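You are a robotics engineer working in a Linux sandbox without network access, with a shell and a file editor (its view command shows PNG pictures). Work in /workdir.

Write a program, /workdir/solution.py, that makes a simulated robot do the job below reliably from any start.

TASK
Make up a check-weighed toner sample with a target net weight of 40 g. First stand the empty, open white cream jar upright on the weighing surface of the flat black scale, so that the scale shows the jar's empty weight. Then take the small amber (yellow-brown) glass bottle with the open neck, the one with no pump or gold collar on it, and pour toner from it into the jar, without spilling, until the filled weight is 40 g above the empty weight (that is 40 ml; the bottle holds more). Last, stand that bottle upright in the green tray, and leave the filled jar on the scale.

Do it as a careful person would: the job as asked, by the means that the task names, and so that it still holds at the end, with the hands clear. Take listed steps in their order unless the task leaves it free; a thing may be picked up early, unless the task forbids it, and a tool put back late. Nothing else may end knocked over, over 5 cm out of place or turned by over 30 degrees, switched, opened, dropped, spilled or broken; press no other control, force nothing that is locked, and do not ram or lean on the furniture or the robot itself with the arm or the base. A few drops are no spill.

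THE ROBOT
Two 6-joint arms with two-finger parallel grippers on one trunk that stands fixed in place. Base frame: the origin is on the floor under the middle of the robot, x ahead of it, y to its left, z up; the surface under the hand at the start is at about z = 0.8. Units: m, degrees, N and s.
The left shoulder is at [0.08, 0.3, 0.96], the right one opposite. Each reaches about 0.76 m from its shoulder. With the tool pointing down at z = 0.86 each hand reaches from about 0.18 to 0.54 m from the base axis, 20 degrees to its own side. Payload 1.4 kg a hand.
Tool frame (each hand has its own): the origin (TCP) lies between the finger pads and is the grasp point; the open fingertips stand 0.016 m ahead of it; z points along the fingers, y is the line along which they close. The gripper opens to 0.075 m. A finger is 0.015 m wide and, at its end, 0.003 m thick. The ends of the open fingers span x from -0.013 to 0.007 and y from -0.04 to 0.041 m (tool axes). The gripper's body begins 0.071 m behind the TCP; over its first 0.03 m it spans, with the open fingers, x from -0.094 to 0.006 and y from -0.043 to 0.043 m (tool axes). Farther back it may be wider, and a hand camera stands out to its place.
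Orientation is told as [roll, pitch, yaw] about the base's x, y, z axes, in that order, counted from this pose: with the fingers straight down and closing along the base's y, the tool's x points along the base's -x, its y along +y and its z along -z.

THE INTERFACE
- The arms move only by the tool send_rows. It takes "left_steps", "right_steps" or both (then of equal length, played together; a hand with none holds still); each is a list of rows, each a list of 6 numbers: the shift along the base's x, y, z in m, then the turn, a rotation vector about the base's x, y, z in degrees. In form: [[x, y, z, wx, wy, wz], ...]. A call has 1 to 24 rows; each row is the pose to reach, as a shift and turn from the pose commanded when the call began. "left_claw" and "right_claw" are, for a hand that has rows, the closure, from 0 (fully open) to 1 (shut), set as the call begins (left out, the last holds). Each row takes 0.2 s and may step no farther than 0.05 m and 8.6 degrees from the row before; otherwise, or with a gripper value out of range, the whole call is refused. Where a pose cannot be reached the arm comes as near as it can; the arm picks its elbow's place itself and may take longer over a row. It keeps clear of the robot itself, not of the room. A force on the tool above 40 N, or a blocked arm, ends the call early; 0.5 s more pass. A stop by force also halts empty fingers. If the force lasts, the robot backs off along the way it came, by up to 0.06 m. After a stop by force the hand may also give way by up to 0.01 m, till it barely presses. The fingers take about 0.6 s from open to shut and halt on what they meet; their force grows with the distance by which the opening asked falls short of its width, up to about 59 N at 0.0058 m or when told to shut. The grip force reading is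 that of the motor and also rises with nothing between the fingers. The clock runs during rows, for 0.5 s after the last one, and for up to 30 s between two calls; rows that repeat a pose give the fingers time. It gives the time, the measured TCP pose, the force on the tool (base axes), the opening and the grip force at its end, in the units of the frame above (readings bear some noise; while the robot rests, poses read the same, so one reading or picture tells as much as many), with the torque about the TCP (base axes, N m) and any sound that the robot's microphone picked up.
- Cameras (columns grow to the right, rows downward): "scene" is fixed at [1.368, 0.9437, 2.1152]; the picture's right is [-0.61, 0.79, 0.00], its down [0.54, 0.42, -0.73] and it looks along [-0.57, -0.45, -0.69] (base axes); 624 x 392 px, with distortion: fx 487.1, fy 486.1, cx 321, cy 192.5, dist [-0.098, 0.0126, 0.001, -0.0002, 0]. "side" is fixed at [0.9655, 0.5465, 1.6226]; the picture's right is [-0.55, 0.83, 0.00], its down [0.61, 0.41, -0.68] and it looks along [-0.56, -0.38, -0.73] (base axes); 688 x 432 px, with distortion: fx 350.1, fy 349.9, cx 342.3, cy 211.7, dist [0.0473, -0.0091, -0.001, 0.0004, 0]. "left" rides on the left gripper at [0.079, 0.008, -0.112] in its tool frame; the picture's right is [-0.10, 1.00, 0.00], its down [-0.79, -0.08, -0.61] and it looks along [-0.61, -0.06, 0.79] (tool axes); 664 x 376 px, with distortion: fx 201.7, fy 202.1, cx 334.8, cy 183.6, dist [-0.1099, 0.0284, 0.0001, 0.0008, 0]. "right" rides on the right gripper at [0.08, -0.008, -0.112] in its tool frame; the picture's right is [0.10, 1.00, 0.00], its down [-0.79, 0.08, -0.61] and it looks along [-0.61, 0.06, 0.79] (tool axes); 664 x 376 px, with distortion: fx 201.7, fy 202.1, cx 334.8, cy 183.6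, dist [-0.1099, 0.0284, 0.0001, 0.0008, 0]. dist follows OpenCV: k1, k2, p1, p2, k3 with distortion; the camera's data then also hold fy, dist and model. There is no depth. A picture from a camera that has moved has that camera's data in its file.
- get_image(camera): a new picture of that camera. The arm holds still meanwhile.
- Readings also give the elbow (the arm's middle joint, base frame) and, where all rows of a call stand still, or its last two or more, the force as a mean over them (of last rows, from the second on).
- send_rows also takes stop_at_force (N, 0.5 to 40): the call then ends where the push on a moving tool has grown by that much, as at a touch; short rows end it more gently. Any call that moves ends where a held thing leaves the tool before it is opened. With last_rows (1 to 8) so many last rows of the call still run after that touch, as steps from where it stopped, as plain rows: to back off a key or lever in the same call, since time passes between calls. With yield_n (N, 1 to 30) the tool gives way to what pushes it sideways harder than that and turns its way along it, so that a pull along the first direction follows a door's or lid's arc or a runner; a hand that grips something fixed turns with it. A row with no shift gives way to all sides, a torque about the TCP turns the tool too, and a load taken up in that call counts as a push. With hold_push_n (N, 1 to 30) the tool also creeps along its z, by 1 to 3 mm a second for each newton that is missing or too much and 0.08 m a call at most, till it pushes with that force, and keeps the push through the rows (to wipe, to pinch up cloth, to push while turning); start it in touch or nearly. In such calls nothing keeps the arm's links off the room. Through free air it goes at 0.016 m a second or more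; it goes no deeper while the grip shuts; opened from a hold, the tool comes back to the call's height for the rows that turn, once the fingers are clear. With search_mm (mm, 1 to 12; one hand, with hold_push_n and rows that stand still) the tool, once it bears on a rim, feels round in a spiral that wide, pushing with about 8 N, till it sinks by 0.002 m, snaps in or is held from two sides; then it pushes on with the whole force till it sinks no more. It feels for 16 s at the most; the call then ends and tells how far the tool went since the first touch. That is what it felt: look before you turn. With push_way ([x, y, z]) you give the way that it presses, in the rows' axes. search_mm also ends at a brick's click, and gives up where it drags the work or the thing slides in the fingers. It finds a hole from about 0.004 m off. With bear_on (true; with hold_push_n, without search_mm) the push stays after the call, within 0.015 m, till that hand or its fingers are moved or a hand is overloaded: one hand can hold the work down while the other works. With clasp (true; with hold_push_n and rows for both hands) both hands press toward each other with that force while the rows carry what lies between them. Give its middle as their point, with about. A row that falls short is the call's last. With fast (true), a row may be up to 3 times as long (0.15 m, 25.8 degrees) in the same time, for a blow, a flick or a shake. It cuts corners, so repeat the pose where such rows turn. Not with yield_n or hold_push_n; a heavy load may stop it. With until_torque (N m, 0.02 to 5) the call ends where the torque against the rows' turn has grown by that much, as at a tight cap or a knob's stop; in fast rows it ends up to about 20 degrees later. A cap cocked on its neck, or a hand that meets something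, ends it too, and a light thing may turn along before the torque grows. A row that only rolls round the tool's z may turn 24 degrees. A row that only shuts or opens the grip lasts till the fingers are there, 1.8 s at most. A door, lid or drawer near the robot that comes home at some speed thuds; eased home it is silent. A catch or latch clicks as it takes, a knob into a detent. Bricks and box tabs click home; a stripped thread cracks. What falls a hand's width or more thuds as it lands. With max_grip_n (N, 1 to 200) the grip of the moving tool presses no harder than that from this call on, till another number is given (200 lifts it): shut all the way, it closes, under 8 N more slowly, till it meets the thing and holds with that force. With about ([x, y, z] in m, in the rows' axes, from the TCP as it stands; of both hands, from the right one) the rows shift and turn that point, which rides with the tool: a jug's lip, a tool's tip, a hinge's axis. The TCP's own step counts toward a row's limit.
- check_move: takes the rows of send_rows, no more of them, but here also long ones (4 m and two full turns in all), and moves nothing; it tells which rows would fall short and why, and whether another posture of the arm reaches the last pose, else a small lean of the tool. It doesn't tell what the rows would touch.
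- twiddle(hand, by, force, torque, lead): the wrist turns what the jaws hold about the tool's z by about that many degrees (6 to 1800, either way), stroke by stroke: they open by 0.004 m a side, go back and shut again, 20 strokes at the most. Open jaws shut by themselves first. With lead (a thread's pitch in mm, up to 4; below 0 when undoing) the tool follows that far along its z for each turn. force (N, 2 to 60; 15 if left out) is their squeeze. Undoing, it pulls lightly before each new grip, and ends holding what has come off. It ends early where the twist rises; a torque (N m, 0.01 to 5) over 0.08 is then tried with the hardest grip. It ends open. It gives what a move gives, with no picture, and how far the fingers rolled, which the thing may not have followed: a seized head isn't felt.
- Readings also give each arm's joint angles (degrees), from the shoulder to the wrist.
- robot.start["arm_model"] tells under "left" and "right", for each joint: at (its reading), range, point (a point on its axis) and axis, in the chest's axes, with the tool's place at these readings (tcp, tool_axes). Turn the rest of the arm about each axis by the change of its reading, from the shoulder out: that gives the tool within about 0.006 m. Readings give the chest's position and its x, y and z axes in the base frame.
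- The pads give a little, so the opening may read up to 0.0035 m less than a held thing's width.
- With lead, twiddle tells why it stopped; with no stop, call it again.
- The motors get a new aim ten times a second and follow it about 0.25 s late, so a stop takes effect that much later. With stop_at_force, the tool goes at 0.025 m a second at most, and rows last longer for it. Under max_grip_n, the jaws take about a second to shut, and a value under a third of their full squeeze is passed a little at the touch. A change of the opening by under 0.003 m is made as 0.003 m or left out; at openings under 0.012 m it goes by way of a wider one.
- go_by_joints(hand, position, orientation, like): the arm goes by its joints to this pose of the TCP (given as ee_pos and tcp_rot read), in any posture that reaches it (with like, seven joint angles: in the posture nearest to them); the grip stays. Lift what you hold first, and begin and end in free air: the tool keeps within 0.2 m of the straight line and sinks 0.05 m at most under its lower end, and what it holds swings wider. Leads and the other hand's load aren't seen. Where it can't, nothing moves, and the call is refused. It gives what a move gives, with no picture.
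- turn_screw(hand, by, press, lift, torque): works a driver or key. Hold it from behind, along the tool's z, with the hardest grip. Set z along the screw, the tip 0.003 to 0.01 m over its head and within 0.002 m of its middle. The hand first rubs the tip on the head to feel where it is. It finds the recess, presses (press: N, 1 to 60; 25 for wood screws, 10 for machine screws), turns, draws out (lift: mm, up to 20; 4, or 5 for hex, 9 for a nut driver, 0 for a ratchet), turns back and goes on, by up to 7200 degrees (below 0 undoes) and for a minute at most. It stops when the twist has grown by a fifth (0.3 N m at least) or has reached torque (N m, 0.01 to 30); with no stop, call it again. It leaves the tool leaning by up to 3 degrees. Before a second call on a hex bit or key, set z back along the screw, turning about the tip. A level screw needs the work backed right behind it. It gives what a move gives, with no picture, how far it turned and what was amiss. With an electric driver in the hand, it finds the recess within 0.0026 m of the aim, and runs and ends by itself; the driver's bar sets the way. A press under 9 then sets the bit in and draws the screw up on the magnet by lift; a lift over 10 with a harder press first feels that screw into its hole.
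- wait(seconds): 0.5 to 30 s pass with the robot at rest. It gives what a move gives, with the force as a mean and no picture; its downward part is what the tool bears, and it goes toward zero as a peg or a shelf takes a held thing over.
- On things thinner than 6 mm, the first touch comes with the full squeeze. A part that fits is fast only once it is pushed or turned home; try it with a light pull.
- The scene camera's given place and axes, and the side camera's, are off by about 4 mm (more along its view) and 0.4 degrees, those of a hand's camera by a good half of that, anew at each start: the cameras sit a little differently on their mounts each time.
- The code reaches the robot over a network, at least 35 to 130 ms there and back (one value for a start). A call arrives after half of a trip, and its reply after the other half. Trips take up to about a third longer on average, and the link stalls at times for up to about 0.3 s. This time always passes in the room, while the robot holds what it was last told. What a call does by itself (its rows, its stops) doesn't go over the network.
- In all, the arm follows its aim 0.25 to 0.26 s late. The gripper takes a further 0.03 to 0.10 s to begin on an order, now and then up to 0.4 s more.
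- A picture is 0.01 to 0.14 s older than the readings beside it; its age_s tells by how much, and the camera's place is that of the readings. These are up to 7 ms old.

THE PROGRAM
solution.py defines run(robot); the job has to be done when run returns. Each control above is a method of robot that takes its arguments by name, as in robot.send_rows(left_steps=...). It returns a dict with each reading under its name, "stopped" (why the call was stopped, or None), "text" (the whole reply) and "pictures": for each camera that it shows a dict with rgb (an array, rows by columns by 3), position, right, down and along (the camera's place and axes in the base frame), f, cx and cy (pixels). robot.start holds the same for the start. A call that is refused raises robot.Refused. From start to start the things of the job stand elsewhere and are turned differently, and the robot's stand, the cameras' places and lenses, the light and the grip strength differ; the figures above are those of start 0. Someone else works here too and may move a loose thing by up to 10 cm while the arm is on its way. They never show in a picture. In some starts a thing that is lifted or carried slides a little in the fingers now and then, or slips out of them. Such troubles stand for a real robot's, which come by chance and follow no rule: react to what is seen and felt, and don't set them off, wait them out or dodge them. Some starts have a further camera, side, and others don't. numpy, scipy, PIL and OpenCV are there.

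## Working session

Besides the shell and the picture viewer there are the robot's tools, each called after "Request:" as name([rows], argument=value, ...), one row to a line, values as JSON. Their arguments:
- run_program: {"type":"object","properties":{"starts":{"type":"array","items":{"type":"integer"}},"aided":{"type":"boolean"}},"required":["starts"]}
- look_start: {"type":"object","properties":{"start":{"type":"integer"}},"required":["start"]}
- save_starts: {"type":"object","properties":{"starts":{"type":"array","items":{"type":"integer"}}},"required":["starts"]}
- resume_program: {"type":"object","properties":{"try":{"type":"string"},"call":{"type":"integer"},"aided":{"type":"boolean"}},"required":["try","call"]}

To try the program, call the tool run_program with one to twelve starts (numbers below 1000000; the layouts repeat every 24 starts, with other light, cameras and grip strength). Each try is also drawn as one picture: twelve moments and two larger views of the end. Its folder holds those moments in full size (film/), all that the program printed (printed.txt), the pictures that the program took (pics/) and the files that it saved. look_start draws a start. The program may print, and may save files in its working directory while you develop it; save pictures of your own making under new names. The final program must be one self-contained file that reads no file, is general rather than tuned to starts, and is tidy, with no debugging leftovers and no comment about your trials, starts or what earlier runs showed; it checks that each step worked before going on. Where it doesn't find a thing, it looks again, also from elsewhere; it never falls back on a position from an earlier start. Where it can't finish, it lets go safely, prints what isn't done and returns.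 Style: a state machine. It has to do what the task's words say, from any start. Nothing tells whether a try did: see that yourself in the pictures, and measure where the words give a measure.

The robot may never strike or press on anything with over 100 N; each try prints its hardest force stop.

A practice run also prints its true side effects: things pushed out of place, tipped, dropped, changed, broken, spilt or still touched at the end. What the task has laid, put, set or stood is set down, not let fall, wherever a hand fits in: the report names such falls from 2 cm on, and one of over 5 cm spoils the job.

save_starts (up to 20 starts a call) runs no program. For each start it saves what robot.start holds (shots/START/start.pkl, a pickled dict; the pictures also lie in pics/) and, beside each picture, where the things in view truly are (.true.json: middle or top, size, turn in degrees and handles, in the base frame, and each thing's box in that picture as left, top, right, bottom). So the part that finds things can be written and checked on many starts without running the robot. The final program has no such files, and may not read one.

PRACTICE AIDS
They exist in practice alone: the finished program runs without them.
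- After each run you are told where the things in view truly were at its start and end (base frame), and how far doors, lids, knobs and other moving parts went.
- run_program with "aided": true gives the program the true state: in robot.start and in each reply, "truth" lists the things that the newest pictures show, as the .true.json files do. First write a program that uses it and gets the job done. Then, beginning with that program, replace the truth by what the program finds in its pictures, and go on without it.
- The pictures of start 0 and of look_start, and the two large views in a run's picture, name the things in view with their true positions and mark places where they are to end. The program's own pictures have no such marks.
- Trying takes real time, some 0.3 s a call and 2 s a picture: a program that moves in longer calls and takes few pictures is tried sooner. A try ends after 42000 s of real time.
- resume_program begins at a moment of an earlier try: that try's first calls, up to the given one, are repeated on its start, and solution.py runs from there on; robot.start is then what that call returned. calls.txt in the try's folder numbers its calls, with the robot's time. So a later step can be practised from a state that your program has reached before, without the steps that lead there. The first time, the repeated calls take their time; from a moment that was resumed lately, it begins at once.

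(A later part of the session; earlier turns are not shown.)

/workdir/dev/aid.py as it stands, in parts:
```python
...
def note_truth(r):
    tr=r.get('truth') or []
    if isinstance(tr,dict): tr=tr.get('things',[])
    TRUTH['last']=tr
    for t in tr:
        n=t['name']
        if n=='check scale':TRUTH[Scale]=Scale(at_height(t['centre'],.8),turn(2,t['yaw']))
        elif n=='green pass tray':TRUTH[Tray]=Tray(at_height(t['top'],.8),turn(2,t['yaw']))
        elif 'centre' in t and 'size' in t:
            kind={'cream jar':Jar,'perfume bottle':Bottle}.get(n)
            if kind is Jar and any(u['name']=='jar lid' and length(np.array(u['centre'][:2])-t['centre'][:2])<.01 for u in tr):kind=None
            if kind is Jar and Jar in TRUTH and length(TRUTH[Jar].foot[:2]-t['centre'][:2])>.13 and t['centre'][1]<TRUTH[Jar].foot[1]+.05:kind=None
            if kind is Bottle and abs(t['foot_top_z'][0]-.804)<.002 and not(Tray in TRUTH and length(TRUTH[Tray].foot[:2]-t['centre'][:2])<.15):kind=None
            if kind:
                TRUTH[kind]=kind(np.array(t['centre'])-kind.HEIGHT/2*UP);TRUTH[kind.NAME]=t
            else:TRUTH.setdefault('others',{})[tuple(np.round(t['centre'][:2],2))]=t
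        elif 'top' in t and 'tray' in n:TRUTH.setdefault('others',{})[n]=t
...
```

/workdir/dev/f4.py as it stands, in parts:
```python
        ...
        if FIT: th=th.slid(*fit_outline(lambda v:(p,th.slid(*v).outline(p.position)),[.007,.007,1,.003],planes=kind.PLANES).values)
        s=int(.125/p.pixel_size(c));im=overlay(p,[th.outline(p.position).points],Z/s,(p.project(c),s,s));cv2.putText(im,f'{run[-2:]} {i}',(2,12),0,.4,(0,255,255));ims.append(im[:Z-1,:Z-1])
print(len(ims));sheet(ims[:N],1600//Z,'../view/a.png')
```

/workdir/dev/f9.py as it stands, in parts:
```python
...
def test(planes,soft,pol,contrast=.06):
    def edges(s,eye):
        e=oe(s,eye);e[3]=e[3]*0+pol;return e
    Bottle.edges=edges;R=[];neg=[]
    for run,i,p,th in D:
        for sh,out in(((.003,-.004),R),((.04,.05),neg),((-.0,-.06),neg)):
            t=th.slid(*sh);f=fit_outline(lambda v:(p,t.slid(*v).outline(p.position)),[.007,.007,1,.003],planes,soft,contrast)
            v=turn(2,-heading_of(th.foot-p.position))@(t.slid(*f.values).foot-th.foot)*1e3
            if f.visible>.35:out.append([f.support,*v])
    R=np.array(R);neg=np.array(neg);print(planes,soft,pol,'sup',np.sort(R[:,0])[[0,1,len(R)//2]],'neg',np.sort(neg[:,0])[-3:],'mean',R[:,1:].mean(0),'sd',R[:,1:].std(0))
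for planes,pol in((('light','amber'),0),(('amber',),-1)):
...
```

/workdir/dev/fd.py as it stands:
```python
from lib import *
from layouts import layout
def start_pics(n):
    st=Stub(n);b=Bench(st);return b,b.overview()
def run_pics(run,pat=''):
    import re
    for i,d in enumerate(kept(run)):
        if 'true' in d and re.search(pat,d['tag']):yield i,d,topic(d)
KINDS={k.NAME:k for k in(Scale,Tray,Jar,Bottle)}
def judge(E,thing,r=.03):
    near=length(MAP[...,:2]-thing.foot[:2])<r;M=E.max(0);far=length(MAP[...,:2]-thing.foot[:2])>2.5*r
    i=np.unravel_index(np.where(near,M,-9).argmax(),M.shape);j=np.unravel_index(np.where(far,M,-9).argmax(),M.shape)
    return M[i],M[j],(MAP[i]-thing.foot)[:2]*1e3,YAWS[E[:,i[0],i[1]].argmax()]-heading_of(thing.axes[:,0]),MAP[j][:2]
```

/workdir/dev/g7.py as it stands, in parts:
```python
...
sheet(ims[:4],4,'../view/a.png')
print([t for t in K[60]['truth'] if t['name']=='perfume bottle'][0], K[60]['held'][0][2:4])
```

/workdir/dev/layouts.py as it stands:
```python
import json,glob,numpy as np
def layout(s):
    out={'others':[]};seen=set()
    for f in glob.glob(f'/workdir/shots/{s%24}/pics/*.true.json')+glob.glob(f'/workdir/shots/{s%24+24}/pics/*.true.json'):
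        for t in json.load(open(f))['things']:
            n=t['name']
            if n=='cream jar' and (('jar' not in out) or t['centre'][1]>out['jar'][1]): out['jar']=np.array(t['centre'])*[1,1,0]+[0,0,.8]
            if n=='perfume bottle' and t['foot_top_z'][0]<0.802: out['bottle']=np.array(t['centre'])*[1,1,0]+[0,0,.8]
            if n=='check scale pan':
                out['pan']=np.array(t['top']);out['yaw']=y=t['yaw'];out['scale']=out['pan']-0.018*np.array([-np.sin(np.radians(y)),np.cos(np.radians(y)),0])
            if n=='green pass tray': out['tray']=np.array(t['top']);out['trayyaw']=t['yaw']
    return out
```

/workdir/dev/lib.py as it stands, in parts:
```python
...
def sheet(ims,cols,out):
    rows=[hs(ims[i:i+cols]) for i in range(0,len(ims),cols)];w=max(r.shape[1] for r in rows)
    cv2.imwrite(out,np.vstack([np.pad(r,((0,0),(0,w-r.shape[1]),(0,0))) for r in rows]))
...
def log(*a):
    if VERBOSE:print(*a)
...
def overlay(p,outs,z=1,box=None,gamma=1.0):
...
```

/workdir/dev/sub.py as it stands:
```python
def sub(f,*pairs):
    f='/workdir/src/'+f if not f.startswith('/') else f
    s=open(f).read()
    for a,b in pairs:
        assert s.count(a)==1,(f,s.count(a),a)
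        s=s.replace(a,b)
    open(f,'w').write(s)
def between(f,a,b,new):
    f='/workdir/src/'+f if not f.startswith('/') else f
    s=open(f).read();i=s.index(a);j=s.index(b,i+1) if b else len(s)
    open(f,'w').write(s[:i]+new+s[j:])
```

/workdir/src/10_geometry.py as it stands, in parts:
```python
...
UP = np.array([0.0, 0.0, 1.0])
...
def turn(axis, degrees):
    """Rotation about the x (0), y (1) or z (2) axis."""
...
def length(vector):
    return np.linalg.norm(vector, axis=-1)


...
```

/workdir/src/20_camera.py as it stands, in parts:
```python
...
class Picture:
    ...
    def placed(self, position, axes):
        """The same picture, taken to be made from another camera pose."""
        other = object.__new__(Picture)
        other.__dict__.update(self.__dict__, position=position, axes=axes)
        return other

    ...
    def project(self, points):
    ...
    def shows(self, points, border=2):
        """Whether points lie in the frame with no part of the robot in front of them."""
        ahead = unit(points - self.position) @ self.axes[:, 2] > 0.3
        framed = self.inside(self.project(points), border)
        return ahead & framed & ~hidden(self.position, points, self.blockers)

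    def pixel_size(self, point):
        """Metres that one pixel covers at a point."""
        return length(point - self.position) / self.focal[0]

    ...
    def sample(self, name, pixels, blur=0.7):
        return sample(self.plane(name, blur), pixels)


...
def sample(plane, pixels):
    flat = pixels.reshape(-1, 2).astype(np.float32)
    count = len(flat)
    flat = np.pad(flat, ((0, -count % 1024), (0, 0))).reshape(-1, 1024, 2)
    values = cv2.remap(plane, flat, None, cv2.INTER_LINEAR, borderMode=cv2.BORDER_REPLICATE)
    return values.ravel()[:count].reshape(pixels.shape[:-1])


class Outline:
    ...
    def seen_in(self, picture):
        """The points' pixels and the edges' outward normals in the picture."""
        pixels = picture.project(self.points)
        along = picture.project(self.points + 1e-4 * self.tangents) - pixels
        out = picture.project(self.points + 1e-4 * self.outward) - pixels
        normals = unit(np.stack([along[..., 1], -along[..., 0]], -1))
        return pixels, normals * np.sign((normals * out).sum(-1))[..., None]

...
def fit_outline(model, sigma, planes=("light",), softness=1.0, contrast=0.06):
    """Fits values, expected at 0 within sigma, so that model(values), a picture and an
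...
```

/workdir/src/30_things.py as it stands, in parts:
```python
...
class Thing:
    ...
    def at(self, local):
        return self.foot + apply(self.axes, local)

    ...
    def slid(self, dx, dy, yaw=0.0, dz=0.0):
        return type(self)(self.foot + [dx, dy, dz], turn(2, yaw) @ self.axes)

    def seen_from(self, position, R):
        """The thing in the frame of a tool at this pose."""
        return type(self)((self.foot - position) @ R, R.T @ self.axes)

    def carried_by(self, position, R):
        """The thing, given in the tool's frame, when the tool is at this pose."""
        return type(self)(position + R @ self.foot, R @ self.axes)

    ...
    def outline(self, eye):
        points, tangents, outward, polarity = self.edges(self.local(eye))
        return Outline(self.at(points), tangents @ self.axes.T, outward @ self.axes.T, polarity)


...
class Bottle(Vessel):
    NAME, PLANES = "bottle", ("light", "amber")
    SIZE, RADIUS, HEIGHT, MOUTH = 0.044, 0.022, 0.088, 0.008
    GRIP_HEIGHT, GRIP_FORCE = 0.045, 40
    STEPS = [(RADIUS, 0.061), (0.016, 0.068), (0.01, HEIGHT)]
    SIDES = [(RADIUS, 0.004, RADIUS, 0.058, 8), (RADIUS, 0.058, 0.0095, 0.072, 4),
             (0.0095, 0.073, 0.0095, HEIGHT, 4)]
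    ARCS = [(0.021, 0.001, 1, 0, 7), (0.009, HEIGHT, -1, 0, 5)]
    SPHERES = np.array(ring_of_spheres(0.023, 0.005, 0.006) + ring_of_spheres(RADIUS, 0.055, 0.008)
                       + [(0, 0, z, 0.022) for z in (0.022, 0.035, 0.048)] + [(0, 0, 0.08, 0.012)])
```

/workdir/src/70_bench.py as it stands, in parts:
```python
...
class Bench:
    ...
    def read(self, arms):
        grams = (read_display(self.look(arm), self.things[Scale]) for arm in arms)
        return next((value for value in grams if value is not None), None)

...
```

```bash
cd /workdir/dev && python - <<'E'
exec(open('f9.py').read().split('for planes,pol')[0])
H=.088
for r,zs,zn,rn,zb,zt in((.021,.059,.074,.0087,.002,.088),(.0205,.059,.074,.0085,.002,.088),(.021,.060,.075,.0085,.003,.087),(.0205,.060,.075,.008,.003,.087)):
    Bottle.SIDES=[(r,.006,r,zs-.002,8),(r,zs,rn,zn,4),(rn,zn+.001,rn,zt,4)];Bottle.ARCS=[(r-.001,zb,1,0,7),(rn,zt,-1,0,5)]
    print(r,zs,zn,rn,zb,zt)
    test(('amber',),1.5,-1);test(('amber',),1,-1);test(('amber','light'),1,0)
E
```

```text
0.021 0.059 0.074 0.0087 0.002 0.088
('amber',) 1.5 -1 sup [0.61 0.61 0.68] neg [0.59 0.68 0.73] mean [ 2.16  1.41 -0.21] sd [3.97 1.24 3.89]
('amber',) 1 -1 sup [0.5  0.52 0.61] neg [0.41 0.41 0.43] mean [1.13 1.4  0.19] sd [4.46 1.22 3.38]
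('amber', 'light') 1 0 sup [0.36 0.52 0.64] neg [0.45 0.5  0.59] mean [0.01 1.39 0.93] sd [3.27 1.28 3.09]
0.0205 0.059 0.074 0.0085 0.002 0.088
('amber',) 1.5 -1 sup [0.59 0.64 0.68] neg [0.59 0.59 0.91] mean [0.36 1.42 0.13] sd [4.11 1.27 3.4 ]
('amber',) 1 -1 sup [0.5  0.5  0.64] neg [0.43 0.45 0.48] mean [-0.5   1.39  0.43] sd [4.5  1.22 3.1 ]
('amber', 'light') 1 0 sup [0.36 0.5  0.66] neg [0.43 0.45 0.64] mean [-1.79  1.36  1.07] sd [3.42 1.3  2.92]
0.021 0.06 0.075 0.0085 0.003 0.087
('amber',) 1.5 -1 sup [0.52 0.55 0.66] neg [0.59 0.64 0.7 ] mean [ 0.6   1.39 -0.02] sd [3.93 1.15 3.65]
('amber',) 1 -1 sup [0.39 0.48 0.59] neg [0.34 0.36 0.41] mean [-0.38  1.37  0.37] sd [4.37 1.14 3.11]
('amber', 'light') 1 0 sup [0.39 0.39 0.57] neg [0.48 0.5  0.5 ] mean [-1.59  1.38  0.97] sd [2.95 1.2  2.86]
0.0205 0.06 0.075 0.008 0.003 0.087
('amber',) 1.5 -1 sup [0.57 0.57 0.68] neg [0.5  0.57 0.73] mean [-1.71  1.38  0.53] sd [3.95 1.16 3.26]
('amber',) 1 -1 sup [0.48 0.52 0.61] neg [0.39 0.41 0.55] mean [-2.52  1.34  0.87] sd [4.6  1.14 2.86]
('amber', 'light') 1 0 sup [0.45 0.52 0.61] neg [0.5  0.57 0.59] mean [-3.73  1.35  1.57] sd [2.71 1.23 2.65]
```

```bash
cd /workdir/dev && python - <<'E'
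src=open('f9.py').read().split('for planes,pol')[0].replace('[.007,.007,1,.003]','[.007,.007,1,ZS]').replace("R=np.array(R);","R=np.array(R);print(R[:,1].round(),R[:,3].round());")
exec(src)
for r,zs,zn,rn,zb,zt in((.021,.059,.074,.0087,.002,.088),):
    Bottle.SIDES=[(r,.006,r,zs-.002,8),(r,zs,rn,zn,4),(rn,zn+.001,rn,zt,4)];Bottle.ARCS=[(r-.001,zb,1,0,7),(rn,zt,-1,0,5)]
    for ZS in(.003,.001,.0005,.0002):
        print(ZS)
        test(('amber',),1.5,-1);test(('amber','light'),1,0)
print([(r[-2:],i) for r,i,_,_ in D])
E
```

```text
0.003
[ 3.  2.  2.  1. -2. 11. -2.  4.  1.  1. -2. -1.  6.  3. -0. -1. 12.] [-4. -2. -2. -2. -2.  0. -9.  3.  4.  4.  3. -5.  2.  4.  4.  4. -4.]
('amber',) 1.5 -1 sup [0.61 0.61 0.68] neg [0.59 0.68 0.73] mean [ 2.16  1.41 -0.21] sd [3.97 1.24 3.89]
[ 0. -0. -1.  3. -3.  9. -6.  1. -1. -1. -2. -2.  4.  1. -2. -2.  2.] [-2. -2. -2. -1. -2.  0. -4.  4.  4.  4.  3. -4.  3.  4.  4.  4.  4.]
('amber', 'light') 1 0 sup [0.36 0.52 0.64] neg [0.45 0.5  0.59] mean [0.01 1.39 0.93] sd [3.27 1.28 3.09]
0.001
[-1.  1.  2.  1. -2. 11. -2.  6.  1.  0. -2. -6.  7.  3. -0. -2. 10.] [-1. -2. -2. -2. -2.  0. -1.  2.  3.  3.  3. -2.  2.  3.  3.  3. -3.]
('amber',) 1.5 -1 sup [0.48 0.5  0.68] neg [0.57 0.59 0.89] mean [1.68 1.42 0.56] sd [4.34 1.25 2.24]
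[-2. -1. -1.  3. -3. 10. -9.  5. -0. -1. -3. -7.  7.  2. -1. -3.  4.] [-0. -2. -2. -1. -2.  0. -1.  2.  3.  3.  3. -1.  2.  2.  3.  3.  2.]
('amber', 'light') 1 0 sup [0.32 0.34 0.61] neg [0.41 0.45 0.45] mean [-0.05  1.37  0.93] sd [4.51 1.31 1.86]
0.0005
[-2. -1.  1.  1. -1. 11. -2. 10.  5.  3. -2. -7.  9.  6.  3. -1.  7.] [-0. -1. -1. -1. -1.  0. -0.  1.  1.  2.  2. -0.  1.  1.  1.  3. -1.]
('amber',) 1.5 -1 sup [0.43 0.45 0.64] neg [0.55 0.57 0.86] mean [2.44 1.46 0.31] sd [4.8  1.28 1.18]
[-3. -3.  3.  2. -2. 10. -9.  7.  5.  5. -4. -7.  8.  6.  4.  3.  6.] [-0. -1. -1. -1. -1.  0. -0.  0.  1.  1.  1. -0.  0.  0.  1.  1.  1.]
('amber', 'light') 1 0 sup [0.36 0.39 0.5 ] neg [0.45 0.55 0.55] mean [1.82 1.43 0.2 ] sd [5.41 1.39 0.66]
0.0002
[-2. -2. -1. -0.  2. 11. -2. 10.  8.  8. -1. -7. 10.  7.  6.  2.  6.] [-0. -0. -0. -0.  0.  0. -0.  0.  0.  0.  0. -0.  0.  0.  0.  0. -0.]
('amber',) 1.5 -1 sup [0.41 0.43 0.52] neg [0.52 0.55 0.86] mean [3.22 1.53 0.04] sd [5.24 1.3  0.17]
[ -3.  -4.   1.   1.   2.  10. -10.   8.   7.   6.  -6.  -8.   9.   6.   6.   1.   6.] [-0. -0. -0. -0.  0.  0. -0.  0.  0.  0.  0. -0.  0. -0.  0.  0.  0.]
('amber', 'light') 1 0 sup [0.34 0.36 0.48] neg [0.34 0.43 0.5 ] mean [1.99 1.42 0.02] sd [5.95 1.4  0.1 ]
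[('t1', 21), ('t1', 46), ('t1', 47), ('t1', 48), ('t1', 49), ('t1', 120), ('21', 21), ('21', 41), ('21', 42), ('21', 43), ('21', 44), ('t8', 22), ('t8', 42), ('t8', 43), ('t8', 44), ('t8', 45), ('t8', 90)]
```

```bash
cd /workdir/dev && python - <<'E'
from sub import *
sub('30_things.py',("""    SIDES = [(RADIUS, 0.004, RADIUS, 0.058, 8), (RADIUS, 0.058, 0.0095, 0.072, 4),
             (0.0095, 0.073, 0.0095, HEIGHT, 4)]
    ARCS = [(0.021, 0.001, 1, 0, 7), (0.009, HEIGHT, -1, 0, 5)]""",
"""    SIDES = [(0.0213, 0.006, 0.0213, 0.057, 8), (0.0213, 0.059, 0.009, 0.074, 4),
             (0.009, 0.075, 0.009, HEIGHT, 4)]
    ARCS = [(0.0203, 0.002, 1, 0, 7), (0.009, HEIGHT, -1, 0, 5)]"""))
E
cat > f10.py <<'E'
import lib
from fd import *
np.set_printoptions(precision=2)
kind=KINDS[sys.argv[1]];R=[];neg=[]
for run in sys.argv[2:] or sorted(os.listdir('../runs')):
    for i,d,p in run_pics(run,'.'):
        if kind.NAME not in d['true'] or run=='011_start21' and i>45:continue
        th=kind(*d['true'][kind.NAME]);c=th.foot+th.HEIGHT/2*UP
        if not p.shows(c[None],40)[0] or not .09<length(c-p.position)<.3 or any(h[1]==kind.NAME for h in d.get('held',[])):continue
        for sh in((.003,-.004),(.04,.05),(0,-.06),(-.05,0),(.07,0),(.03,-.03),(0,.04)):
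            t=th.slid(*sh);f=fit_outline(lambda v:(p,t.slid(*v).outline(p.position)),[.007,.007,1,.003],kind.PLANES);t=t.slid(*f.values)
            if f.visible<.35:continue
            o=t.outline(p.position);px,n=o.seen_in(p);v=p.shows(o.points);r=.0035/p.pixel_size(t.foot)*n
            a=np.tanh((p.sample('amber',px-r,1.4)-p.sample('amber',px+r,1.4))/.1)[v].mean()
            e=float(np.ravel(EVIDENCE[kind](p,t.foot[None,None]))[0])
            (R if length(t.foot-th.foot)<.015 else neg).append((f.support,a,e,length(t.foot-th.foot)*1e3,i))
R=np.array(R);neg=np.array(neg)
for k in range(3):print(np.sort(R[:,k])[:8],np.sort(neg[:,k])[-8:],neg[np.argsort(neg[:,k])[-8:],3].round())
E
python f10.py bottle; python f10.py jar
```

```text
[0.34 0.5  0.52 0.52 0.52 0.55 0.57 0.57] [0.43 0.43 0.45 0.47 0.49 0.55 0.55 0.57] [55. 59. 48. 40. 49. 25. 52. 16.]
[0.13 0.72 0.83 0.84 0.84 0.85 0.86 0.87] [0.6  0.73 0.76 0.78 0.78 0.82 0.88 0.93] [55. 15. 48. 52. 58. 58. 25. 16.]
[-0.25 -0.25 -0.25 -0.24 -0.2  -0.03 -0.02  0.06] [0.12 0.12 0.17 0.26 0.3  0.38 0.4  0.43] [38. 37. 36. 25. 59. 58. 16. 15.]
[0.14 0.25 0.29 0.59 0.61 0.64 0.64 0.66] [0.34 0.35 0.35 0.36 0.38 0.39 0.39 0.41] [65. 50. 73. 57. 67. 64. 56. 43.]
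[-0.08 -0.07 -0.06 -0.05 -0.05 -0.05 -0.04 -0.04] [0.14 0.14 0.15 0.16 0.16 0.2  0.21 0.23] [52. 51. 69. 37. 79. 73. 39. 28.]
[-0.25 -0.25 -0.25 -0.25 -0.25 -0.25 -0.25 -0.25] [-0.   -0.   -0.   -0.   -0.   -0.   -0.    0.17] [56. 63. 58. 66. 63. 79. 63. 17.]
```

```bash
cd /workdir/dev && python - <<'E'
from sub import *
between('60_finding.py','def refit(','def laid_flat','''def is_seen(picture, thing, fit):
    """Whether a fit has found the thing. Glass has faint edges, so the bottle is told by its colour."""
    if fit.visible < 0.35 or not isinstance(thing, Bottle):
        return fit.visible >= 0.35 and fit.support > 0.52
    outline = thing.outline(picture.position)
    pixels, normals = outline.seen_in(picture)
    reach = 0.0035 / picture.pixel_size(thing.foot) * normals
    tint = picture.sample("amber", pixels - reach, 1.4) - picture.sample("amber", pixels + reach, 1.4)
    log('    tint', np.tanh(tint / 0.1)[picture.shows(outline.points)].mean().round(2))  #DEV
    return np.tanh(tint / 0.1)[picture.shows(outline.points)].mean() > 0.5


def refit(picture, thing, spread=0.007):
    """The thing moved onto its edges in a picture, or None where it is not seen there."""
    def model(values):
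        return picture, thing.slid(*values).outline(picture.position)

    fit = fit_outline(model, [spread, spread, 200 * spread, 0.003], thing.PLANES)
    log('  refit', thing.NAME, round(fit.support, 2), round(fit.visible, 2), (fit.values * [1e3, 1e3, 1, 1e3]).round(1))  #DEV
    return thing.slid(*fit.values) if is_seen(picture, thing.slid(*fit.values), fit) else None


def refit_grip(picture, grip, pose):
    """The held vessel, slid and turned between the fingers onto its edges in a picture, or None."""
    def slipped(values):
        return grip.carried_by(values[:3], turn(1, values[3]))

    def model(values):
        return picture, slipped(values).carried_by(*pose).outline(picture.position)

    fit = fit_outline(model, [0.004, 0.0015, 0.004, 3.0], grip.PLANES)
    log('  regrip', grip.NAME, round(fit.support, 2), round(fit.visible, 2), (fit.values * [1e3, 1e3, 1e3, 1]).round(1))  #DEV
    return slipped(fit.values) if is_seen(picture, slipped(fit.values).carried_by(*pose), fit) else None


''')
E
cat > f11.py <<'E'
# held-vessel fits
import lib
from fd import *
np.set_printoptions(precision=1);lib.VERBOSE=False;ims=[]
for run in sys.argv[2:]:
    for i,d,p in run_pics(run,sys.argv[1]):
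        for h,name,foot,axes,pose in d.get('held',[]):
            if h!=d['hand']:continue
            kind=KINDS[name];g=kind(foot,axes).seen_from(*pose)
            if len(p.blockers)>len(kind.SPHERES)+20 and length(p.blockers[0,:3]-kind(foot,axes).at(kind.SPHERES[0,:3]))<1e-3:p.blockers=p.blockers[len(kind.SPHERES):]
            L=[];lib.log=lambda *a:L.append(a[1:]);g2=refit_grip(p,g,pose)
            tr=[t for t in d['truth'] if 'centre' in t and t['name'] in('cream jar','perfume bottle') and length(t['centre']-kind(foot,axes).at(kind.HEIGHT/2*UP))<.03]
            def err(g):
                w=g.carried_by(*pose);return (((tr[0]['centre']-w.at(kind.HEIGHT/2*UP))@pose[1]*1e3).round(),round(float(tr[0]['tilt']-w.tilt),1)) if tr else ''
            print(run[-3:],i,d['tag'][-20:],*L,round(float(kind(foot,axes).tilt)),err(g),g2 and err(g2))
            c=kind(foot,axes).at(kind.HEIGHT/2*UP);s=int(.13/p.pixel_size(c))
            im=overlay(p,[x.carried_by(*pose).outline(p.position).points for x in(g,g2 or g)],320/s,(p.project(c),s,s));cv2.putText(im,f'{run[-2:]} {i}',(2,12),0,.4,(0,255,255));ims.append(im[:319,:319])
sheet(ims[::math.ceil(len(ims)/20)],5,'../view/a.png')
E
python f11.py . 011_start8 011_start1 | sed 's/np.float[0-9]*//g;s/array//g'
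```

```text
rt8 30 ce_jar/place/confirm ('jar', (0.7), (1.0), ([-3.3,  0.7, -0.9,  1.1])) 1 (([1., 2., 0.]), 0.7) (([4., 2., 1.]), -0.4)
rt8 33 ce_jar/place/confirm ('jar', (0.75), (1.0), ([-3.1,  0.8, -2.1,  0.1])) 1 (([-3., -0., -1.]), -0.3) (([ 0., -1.,  1.]), -0.5)
rt8 46 pour/confirm ('bottle', (0.36), (1.0), ([-1.1, -0.6,  3.1, -3.4])) ((0.87),) 57 (([ 5.,  1., -1.]), -1.3) (([ 6.,  1., -3.]), 2.1)
rt8 49 pour ('bottle', (0.45), (1.0), ([-0.9, -0.6,  2.7, -2.7])) ((0.87),) 57 (([ 5.,  1., -1.]), -1.3) (([ 6.,  1., -3.]), 1.4)
rt8 84 bottle/place/confirm ('bottle', (0.43), (1.0), ([-0. ,  0.1,  0.7, -0.3])) ((0.86),) 58 (([ 2.,  1., -1.]), -1.1) (([ 3.,  1., -2.]), -0.8)
rt8 87 bottle/place/confirm ('bottle', (0.55), (1.0), ([ 2.2,  1.1, -2. ,  0.7])) ((0.3),) 1 (([ 6.,  0., -3.]), -0.9) None
rt1 34 ce_jar/place/confirm ('jar', (0.77), (1.0), ([ 0.6, -0.9, -0. ,  1.2])) 1 (([-1., -0.,  2.]), 1.1) (([-2.,  1.,  2.]), -0.1)
rt1 37 ce_jar/place/confirm ('jar', (0.73), (1.0), ([ 0.8, -0.9,  0.6,  1.4])) 1 (([-0., -2.,  2.]), 1.5) (([-1., -1.,  1.]), 0.3)
rt1 50 pour/confirm ('bottle', (0.68), (1.0), ([ 0.6, -0.3,  2.8,  0.1])) ((1.0),) 57 (([6., 0., 1.]), -3.5) (([ 6.,  0., -2.]), -3.6)
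rt1 53 pour ('bottle', (0.59), (1.0), ([ 0.1, -0.2,  3.5, -1.1])) ((1.0),) 57 (([6., 0., 1.]), -3.5) (([ 6.,  0., -2.]), -2.5)
rt1 63 weigh/read/read ('bottle', (0.7), (1.0), ([ 0.8, -0.2,  2.8,  3.5])) ((0.99),) 83 (([ 6., -1.,  2.]), -4.2) (([ 5., -0., -0.]), -7.6)
rt1 65 weigh/read/read ('bottle', (0.68), (1.0), ([ 0.9, -0.3,  2.8,  3.1])) ((0.99),) 83 (([ 6., -1.,  2.]), -4.2) (([ 5., -0., -0.]), -7.2)
rt1 66 pour/confirm ('bottle', (0.73), (1.0), ([ 1.5, -0.4,  1.9,  2. ])) ((1.0),) 57 (([4., 0., 3.]), -4.3) (([2., 1., 1.]), -6.2)
rt1 69 pour ('bottle', (0.73), (1.0), ([ 1.4, -0.3,  2.1,  1.6])) ((1.0),) 57 (([4., 0., 3.]), -4.3) (([2., 1., 1.]), -5.8)
rt1 82 weigh/read/read ('bottle', (0.64), (1.0), ([ 0.9, -0.3,  2. ,  3.9])) ((0.98),) 94 (([6., 1., 3.]), -3.8) (([5., 1., 1.]), -7.4)
rt1 92 weigh/read/read ('bottle', (0.5), (1.0), ([ 0.1, -0.2,  3.1,  1.2])) ((0.99),) 99 (([6., 1., 3.]), -4.4) (([ 6.,  1., -0.]), -5.5)
rt1 95 weigh/read/read ('bottle', (0.64), (1.0), ([ 0.4, -0.4,  2.7,  2.4])) ((0.99),) 99 (([6., 1., 3.]), -4.4) (([5., 1., 0.]), -6.6)
rt1 97 weigh/read/read ('bottle', (0.57), (1.0), ([-0.3, -0.3,  3.8,  0.2])) ((0.99),) 99 (([6., 1., 3.]), -4.4) (([ 6.,  1., -1.]), -4.5)
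rt1 98 pour/confirm ('bottle', (0.75), (1.0), ([ 0.6, -0.3,  2.4,  2. ])) ((0.99),) 57 (([6., 1., 1.]), -3.5) (([ 5.,  1., -1.]), -5.4)
rt1 101 pour ('bottle', (0.7), (1.0), ([ 0.8, -0.2,  2.3,  2.1])) ((0.99),) 57 (([6., 1., 1.]), -3.5) (([ 5.,  1., -1.]), -5.5)
rt1 109 weigh/read/read ('bottle', (0.64), (1.0), ([-0.1, -0.1,  3.8, -1.4])) ((0.99),) 58 (([5., 2., 1.]), -4.1) (([ 5.,  2., -3.]), -2.8)
rt1 111 weigh/read/read ('bottle', (0.66), (1.0), ([ 0.2, -0.2,  3.2, -0. ])) ((0.99),) 58 (([5., 2., 1.]), -4.1) (([ 5.,  2., -3.]), -4.1)
rt1 113 weigh/read/read ('bottle', (0.73), (1.0), ([ 0.3, -0.2,  3.2, -0.1])) ((0.99),) 58 (([5., 2., 1.]), -4.1) (([ 5.,  2., -3.]), -4.1)
rt1 114 bottle/place/confirm ('bottle', (0.66), (1.0), ([ 0.6, -0.2,  2.8,  0.4])) ((0.99),) 58 (([5., 1., 1.]), -4.2) (([ 4.,  1., -2.]), -4.6)
rt1 117 bottle/place/confirm ('bottle', (0.66), (1.0), ([ 5.3,  0.2, -0.2, -2.1])) ((0.96),) 7 (([ 5., -3.,  2.]), 4.1) (([-1., -3.,  2.]), 2.0)
```

View /workdir/view/a.png

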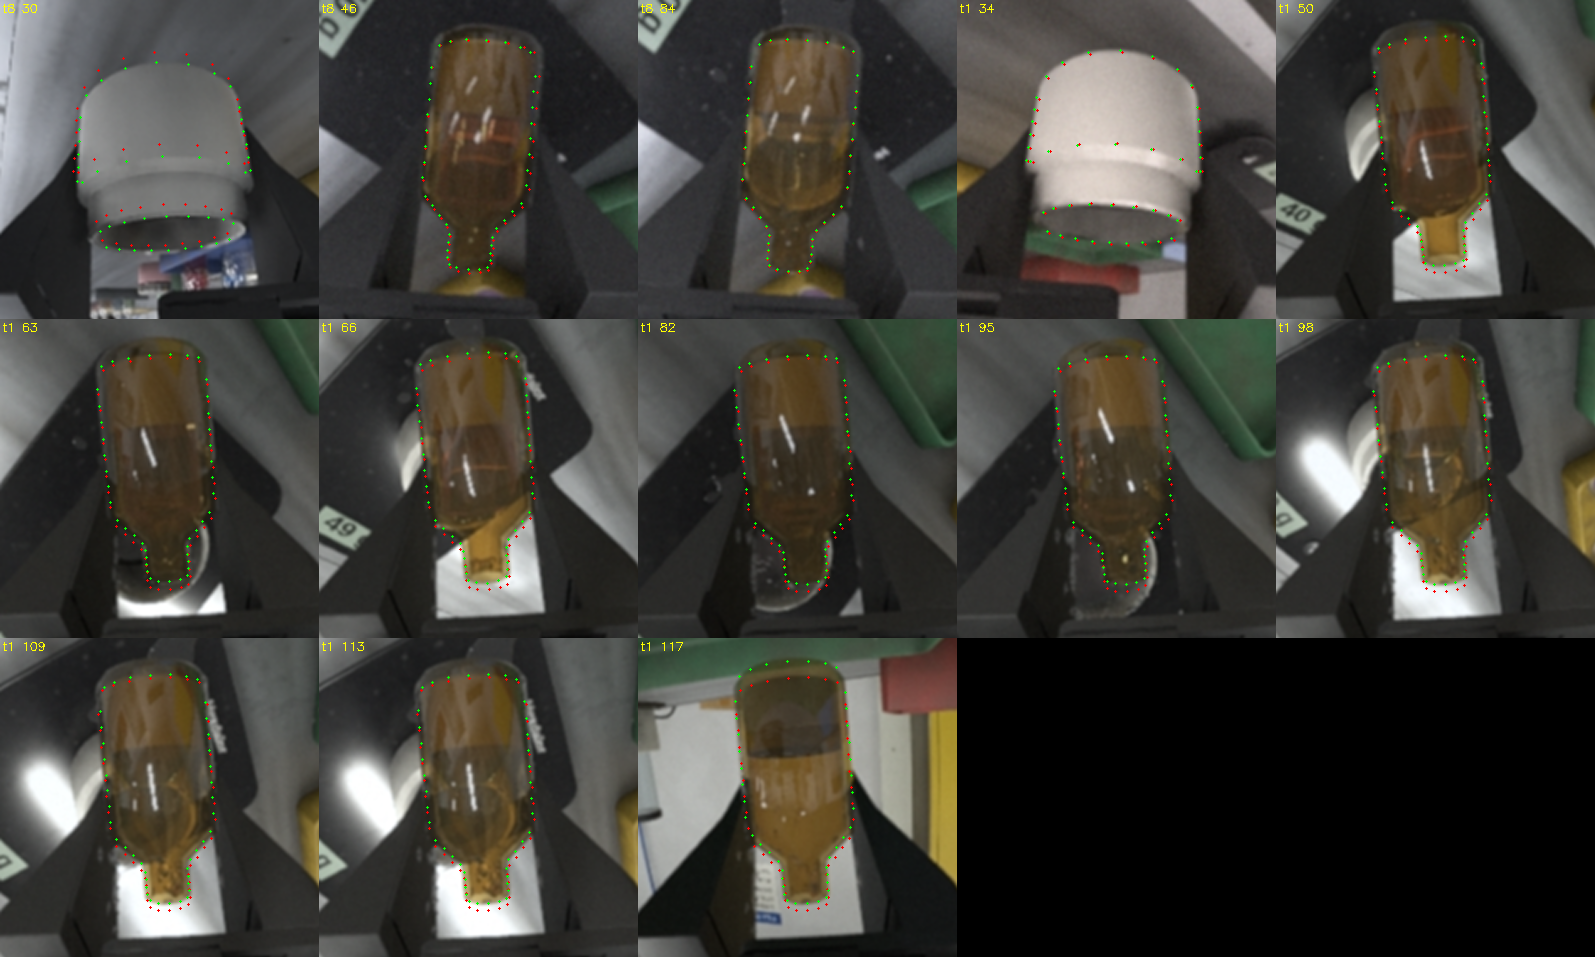

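```bash
cd /workdir/dev && cat > f12.py <<'E'
import lib
from fd import *
P={i:(d,p) for i,d,p in run_pics('011_start1','.')}
d,p=P[117];h,name,foot,axes,pose=d['held'][0];g=Bottle(foot,axes).seen_from(*pose)
H=.088
Bottle.SIDES=[(.022,.004,.022,.058,8),(.022,.058,.0095,.073,4),(.0095,.074,.0095,H,4),(.0195,.006,.0195,.056,8)]
Bottle.ARCS=[(.022,.0005,1,0,7),(.0195,.005,1,0,7),(.0095,H,-1,0,5)]
lib.VERBOSE=True
g=refit_grip(p,g,pose) if not setattr(p,'blockers',np.zeros((0,4))) else 0
g=refit_grip(p,g,pose)
w=g.carried_by(*pose);c=p.project(w.at(.04*UP))
m=p.placed(p.position,p.axes);m.rgb=np.mean([P[i][1].rgb for i in(95,97,98,101,109,111,113,114)],0);m.rgb=np.clip((m.rgb-30)*3,0,255)
sheet([overlay(x,[w.outline(p.position).points],6,(c,110,190)) for x in(p,m)],2,'../view/a.png')
E
python f12.py
```

```text
  regrip bottle 0.54 1.0 [ 3.1  0.3  1.7 -2.3]
    tint 0.9
  regrip bottle 0.57 1.0 [-0.  -0.   0.1 -0.9]
    tint 0.9
```

View /workdir/view/a.png

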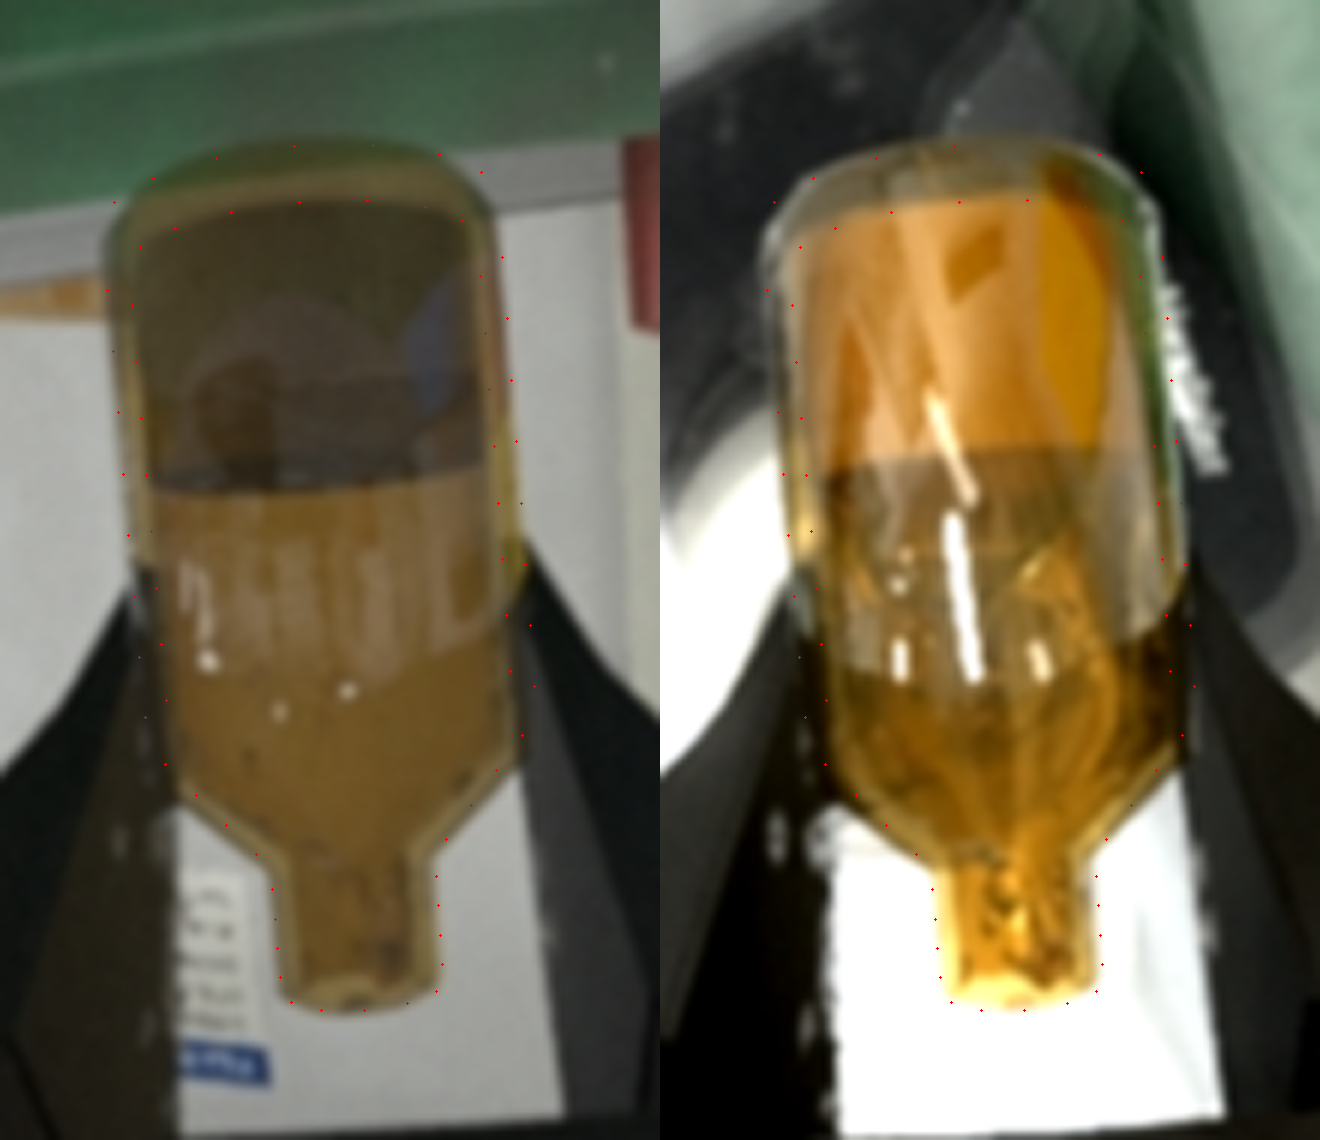

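```bash
cd /workdir/dev && python - <<'E'
from sub import *
sub('30_things.py',("""    SIDES = [(0.0213, 0.006, 0.0213, 0.057, 8), (0.0213, 0.059, 0.009, 0.074, 4),
             (0.009, 0.075, 0.009, HEIGHT, 4)]
    ARCS = [(0.0203, 0.002, 1, 0, 7), (0.009, HEIGHT, -1, 0, 5)]""",
"""    SIDES = [(RADIUS, 0.004, RADIUS, 0.058, 8), (RADIUS, 0.059, 0.0095, 0.073, 4),
             (0.0093, 0.074, 0.0093, HEIGHT, 4), (0.0197, 0.006, 0.0197, 0.056, 6)]
    ARCS = [(0.0215, 0.0003, 1, 0, 7), (0.0197, 0.0045, 1, 0, 7), (0.0093, HEIGHT, -1, 0, 5)]"""))
E
python - <<'E'
src=open('f9.py').read().split('for planes,pol')[0].replace("R=np.array(R);","R=np.array(R);print(R[:,1].round(),R[:,3].round());")
exec(src)
test(('amber',),1,-1);test(('amber','light'),1,0)
E
python f10.py bottle; python f11.py . 011_start8 011_start1 | sed 's/np.float[0-9]*//g;s/array//g;s/[()]//g'
```

```text
[ 4.  3.  1.  0.  0. 10. -1.  6.  4.  3.  1.  1.  6.  3.  2.  1.  8.] [-5. -2. -2. -2. -1.  0. -9.  3.  4.  4.  4. -7.  2.  4.  4.  4. -4.]
('amber',) 1 -1 sup [0.3  0.4  0.49] neg [0.37 0.41 0.46] mean [ 3.05  1.44 -0.18] sd [2.98 1.28 4.17]
[ 1.  3.  1. -0.  1. 10. -2.  5.  3.  2.  1. -2.  6.  3.  1.  1.  1.] [-3. -2. -2. -2. -1.  0. -7.  4.  4.  4.  4. -5.  2.  4.  4.  4.  3.]
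('amber', 'light') 1 0 sup [0.37 0.43 0.49] neg [0.44 0.48 0.52] mean [1.95 1.42 0.67] sd [2.76 1.42 3.66]
[0.35 0.37 0.41 0.41 0.43 0.43 0.44 0.44] [0.43 0.43 0.43 0.44 0.46 0.48 0.49 0.52] [57. 38. 27. 30. 15. 19. 17. 22.]
[0.36 0.73 0.77 0.82 0.82 0.82 0.82 0.82] [0.71 0.71 0.75 0.84 0.86 0.86 0.86 0.91] [38. 30. 61. 27. 22. 19. 17. 15.]
[-0.25 -0.25 -0.25 -0.24 -0.24 -0.09 -0.09 -0.09] [0.1  0.16 0.24 0.25 0.25 0.27 0.39 0.43] [37. 45. 61. 19. 17. 30. 15. 23.]
rt8 30 ce_jar/place/confirm 'jar', 0.7, 1.0, [-3.3,  0.7, -0.9,  1.1] 1 [1., 2., 0.], 0.7 [4., 2., 1.], -0.4
rt8 33 ce_jar/place/confirm 'jar', 0.75, 1.0, [-3.1,  0.8, -2.1,  0.1] 1 [-3., -0., -1.], -0.3 [ 0., -1.,  1.], -0.5
rt8 46 pour/confirm 'bottle', 0.41, 1.0, [ 2.3,  0.1,  0. , -1.2] 0.9, 57 [ 5.,  1., -1.], -1.3 [ 3.,  0., -0.], -0.1
rt8 49 pour 'bottle', 0.4, 1.0, [ 2.3,  0.5,  0.1, -1.9] 0.89, 57 [ 5.,  1., -1.], -1.3 [ 3.,  0., -0.], 0.5
rt8 84 bottle/place/confirm 'bottle', 0.51, 1.0, [-1.9,  0.6,  1.2,  2.1] 0.83, 58 [ 2.,  1., -1.], -1.1 [ 4.,  0., -3.], -3.2
rt8 87 bottle/place/confirm 'bottle', 0.54, 1.0, [ 4.6, -0.1, -2.9, -1.4] 0.33, 1 [ 6.,  0., -3.], -0.9 None
rt1 34 ce_jar/place/confirm 'jar', 0.77, 1.0, [ 0.6, -0.9, -0. ,  1.2] 1 [-1., -0.,  2.], 1.1 [-2.,  1.,  2.], -0.1
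rt1 37 ce_jar/place/confirm 'jar', 0.73, 1.0, [ 0.8, -0.9,  0.6,  1.4] 1 [-0., -2.,  2.], 1.5 [-1., -1.,  1.], 0.3
rt1 50 pour/confirm 'bottle', 0.62, 1.0, [ 3.4,  0.2,  1.1, -1.8] 0.99, 57 [6., 0., 1.], -3.5 [ 3., -0., -0.], -1.8
rt1 53 pour 'bottle', 0.6, 1.0, [ 2.9,  0.2,  1.4, -1.3] 0.99, 57 [6., 0., 1.], -3.5 [ 3., -0., -0.], -2.2
rt1 63 weigh/read/read 'bottle', 0.41, 1.0, [ 3.3,  0.4,  2. , -0.1] 0.98, 83 [ 6., -1.,  2.], -4.2 [ 2., -1.,  1.], -4.2
rt1 65 weigh/read/read 'bottle', 0.44, 1.0, [ 3.5,  0.3,  1.8, -0.6] 0.98, 83 [ 6., -1.,  2.], -4.2 [ 2., -1.,  1.], -3.7
rt1 66 pour/confirm 'bottle', 0.54, 1.0, [ 3. ,  0.1,  1.7, -2. ] 0.99, 57 [4., 0., 3.], -4.3 [1., 0., 1.], -2.4
rt1 69 pour 'bottle', 0.54, 1.0, [ 3.7,  0.2,  1.1, -1.4] 0.99, 57 [4., 0., 3.], -4.3 [0., 0., 2.], -3.0
rt1 82 weigh/read/read 'bottle', 0.56, 1.0, [ 2.5,  0.3,  2.4, -3. ] 0.98, 94 [6., 1., 3.], -3.8 [4., 0., 1.], -1.0
rt1 92 weigh/read/read 'bottle', 0.49, 1.0, [ 2.3,  0.2,  2.9, -4.6] 0.99, 99 [6., 1., 3.], -4.4 [ 4.,  1., -0.], -0.1
rt1 95 weigh/read/read 'bottle', 0.54, 1.0, [ 2.4,  0.1,  2.8, -3.4] 0.99, 99 [6., 1., 3.], -4.4 [3., 1., 0.], -1.2
rt1 97 weigh/read/read 'bottle', 0.49, 1.0, [ 2.7,  0. ,  2.4, -2.1] 0.99, 99 [6., 1., 3.], -4.4 [3., 1., 0.], -2.4
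rt1 98 pour/confirm 'bottle', 0.56, 1.0, [ 3.3,  0. ,  1.3, -1.4] 0.98, 57 [6., 1., 1.], -3.5 [ 3.,  1., -0.], -2.2
rt1 101 pour 'bottle', 0.54, 1.0, [ 3.2,  0.1,  1.4, -1.6] 0.98, 57 [6., 1., 1.], -3.5 [ 3.,  1., -0.], -2.0
rt1 109 weigh/read/read 'bottle', 0.52, 1.0, [ 3. ,  0.1,  1.6, -2.1] 0.98, 58 [5., 2., 1.], -4.1 [ 2.,  1., -1.], -2.2
rt1 111 weigh/read/read 'bottle', 0.57, 1.0, [ 3. ,  0.1,  1.5, -1.7] 0.98, 58 [5., 2., 1.], -4.1 [ 2.,  2., -1.], -2.5
rt1 113 weigh/read/read 'bottle', 0.57, 1.0, [ 3. ,  0. ,  1.7, -1.8] 0.98, 58 [5., 2., 1.], -4.1 [ 2.,  2., -1.], -2.4
rt1 114 bottle/place/confirm 'bottle', 0.56, 1.0, [ 3.4,  0.2,  1.3, -1.3] 0.98, 58 [5., 1., 1.], -4.2 [ 1.,  1., -0.], -3.0
rt1 117 bottle/place/confirm 'bottle', 0.6, 1.0, [ 2.7,  0.1,  1.9, -1.8] 0.9, 7 [ 5., -3.,  2.], 4.1 [ 2., -3.,  0.], 2.3
```

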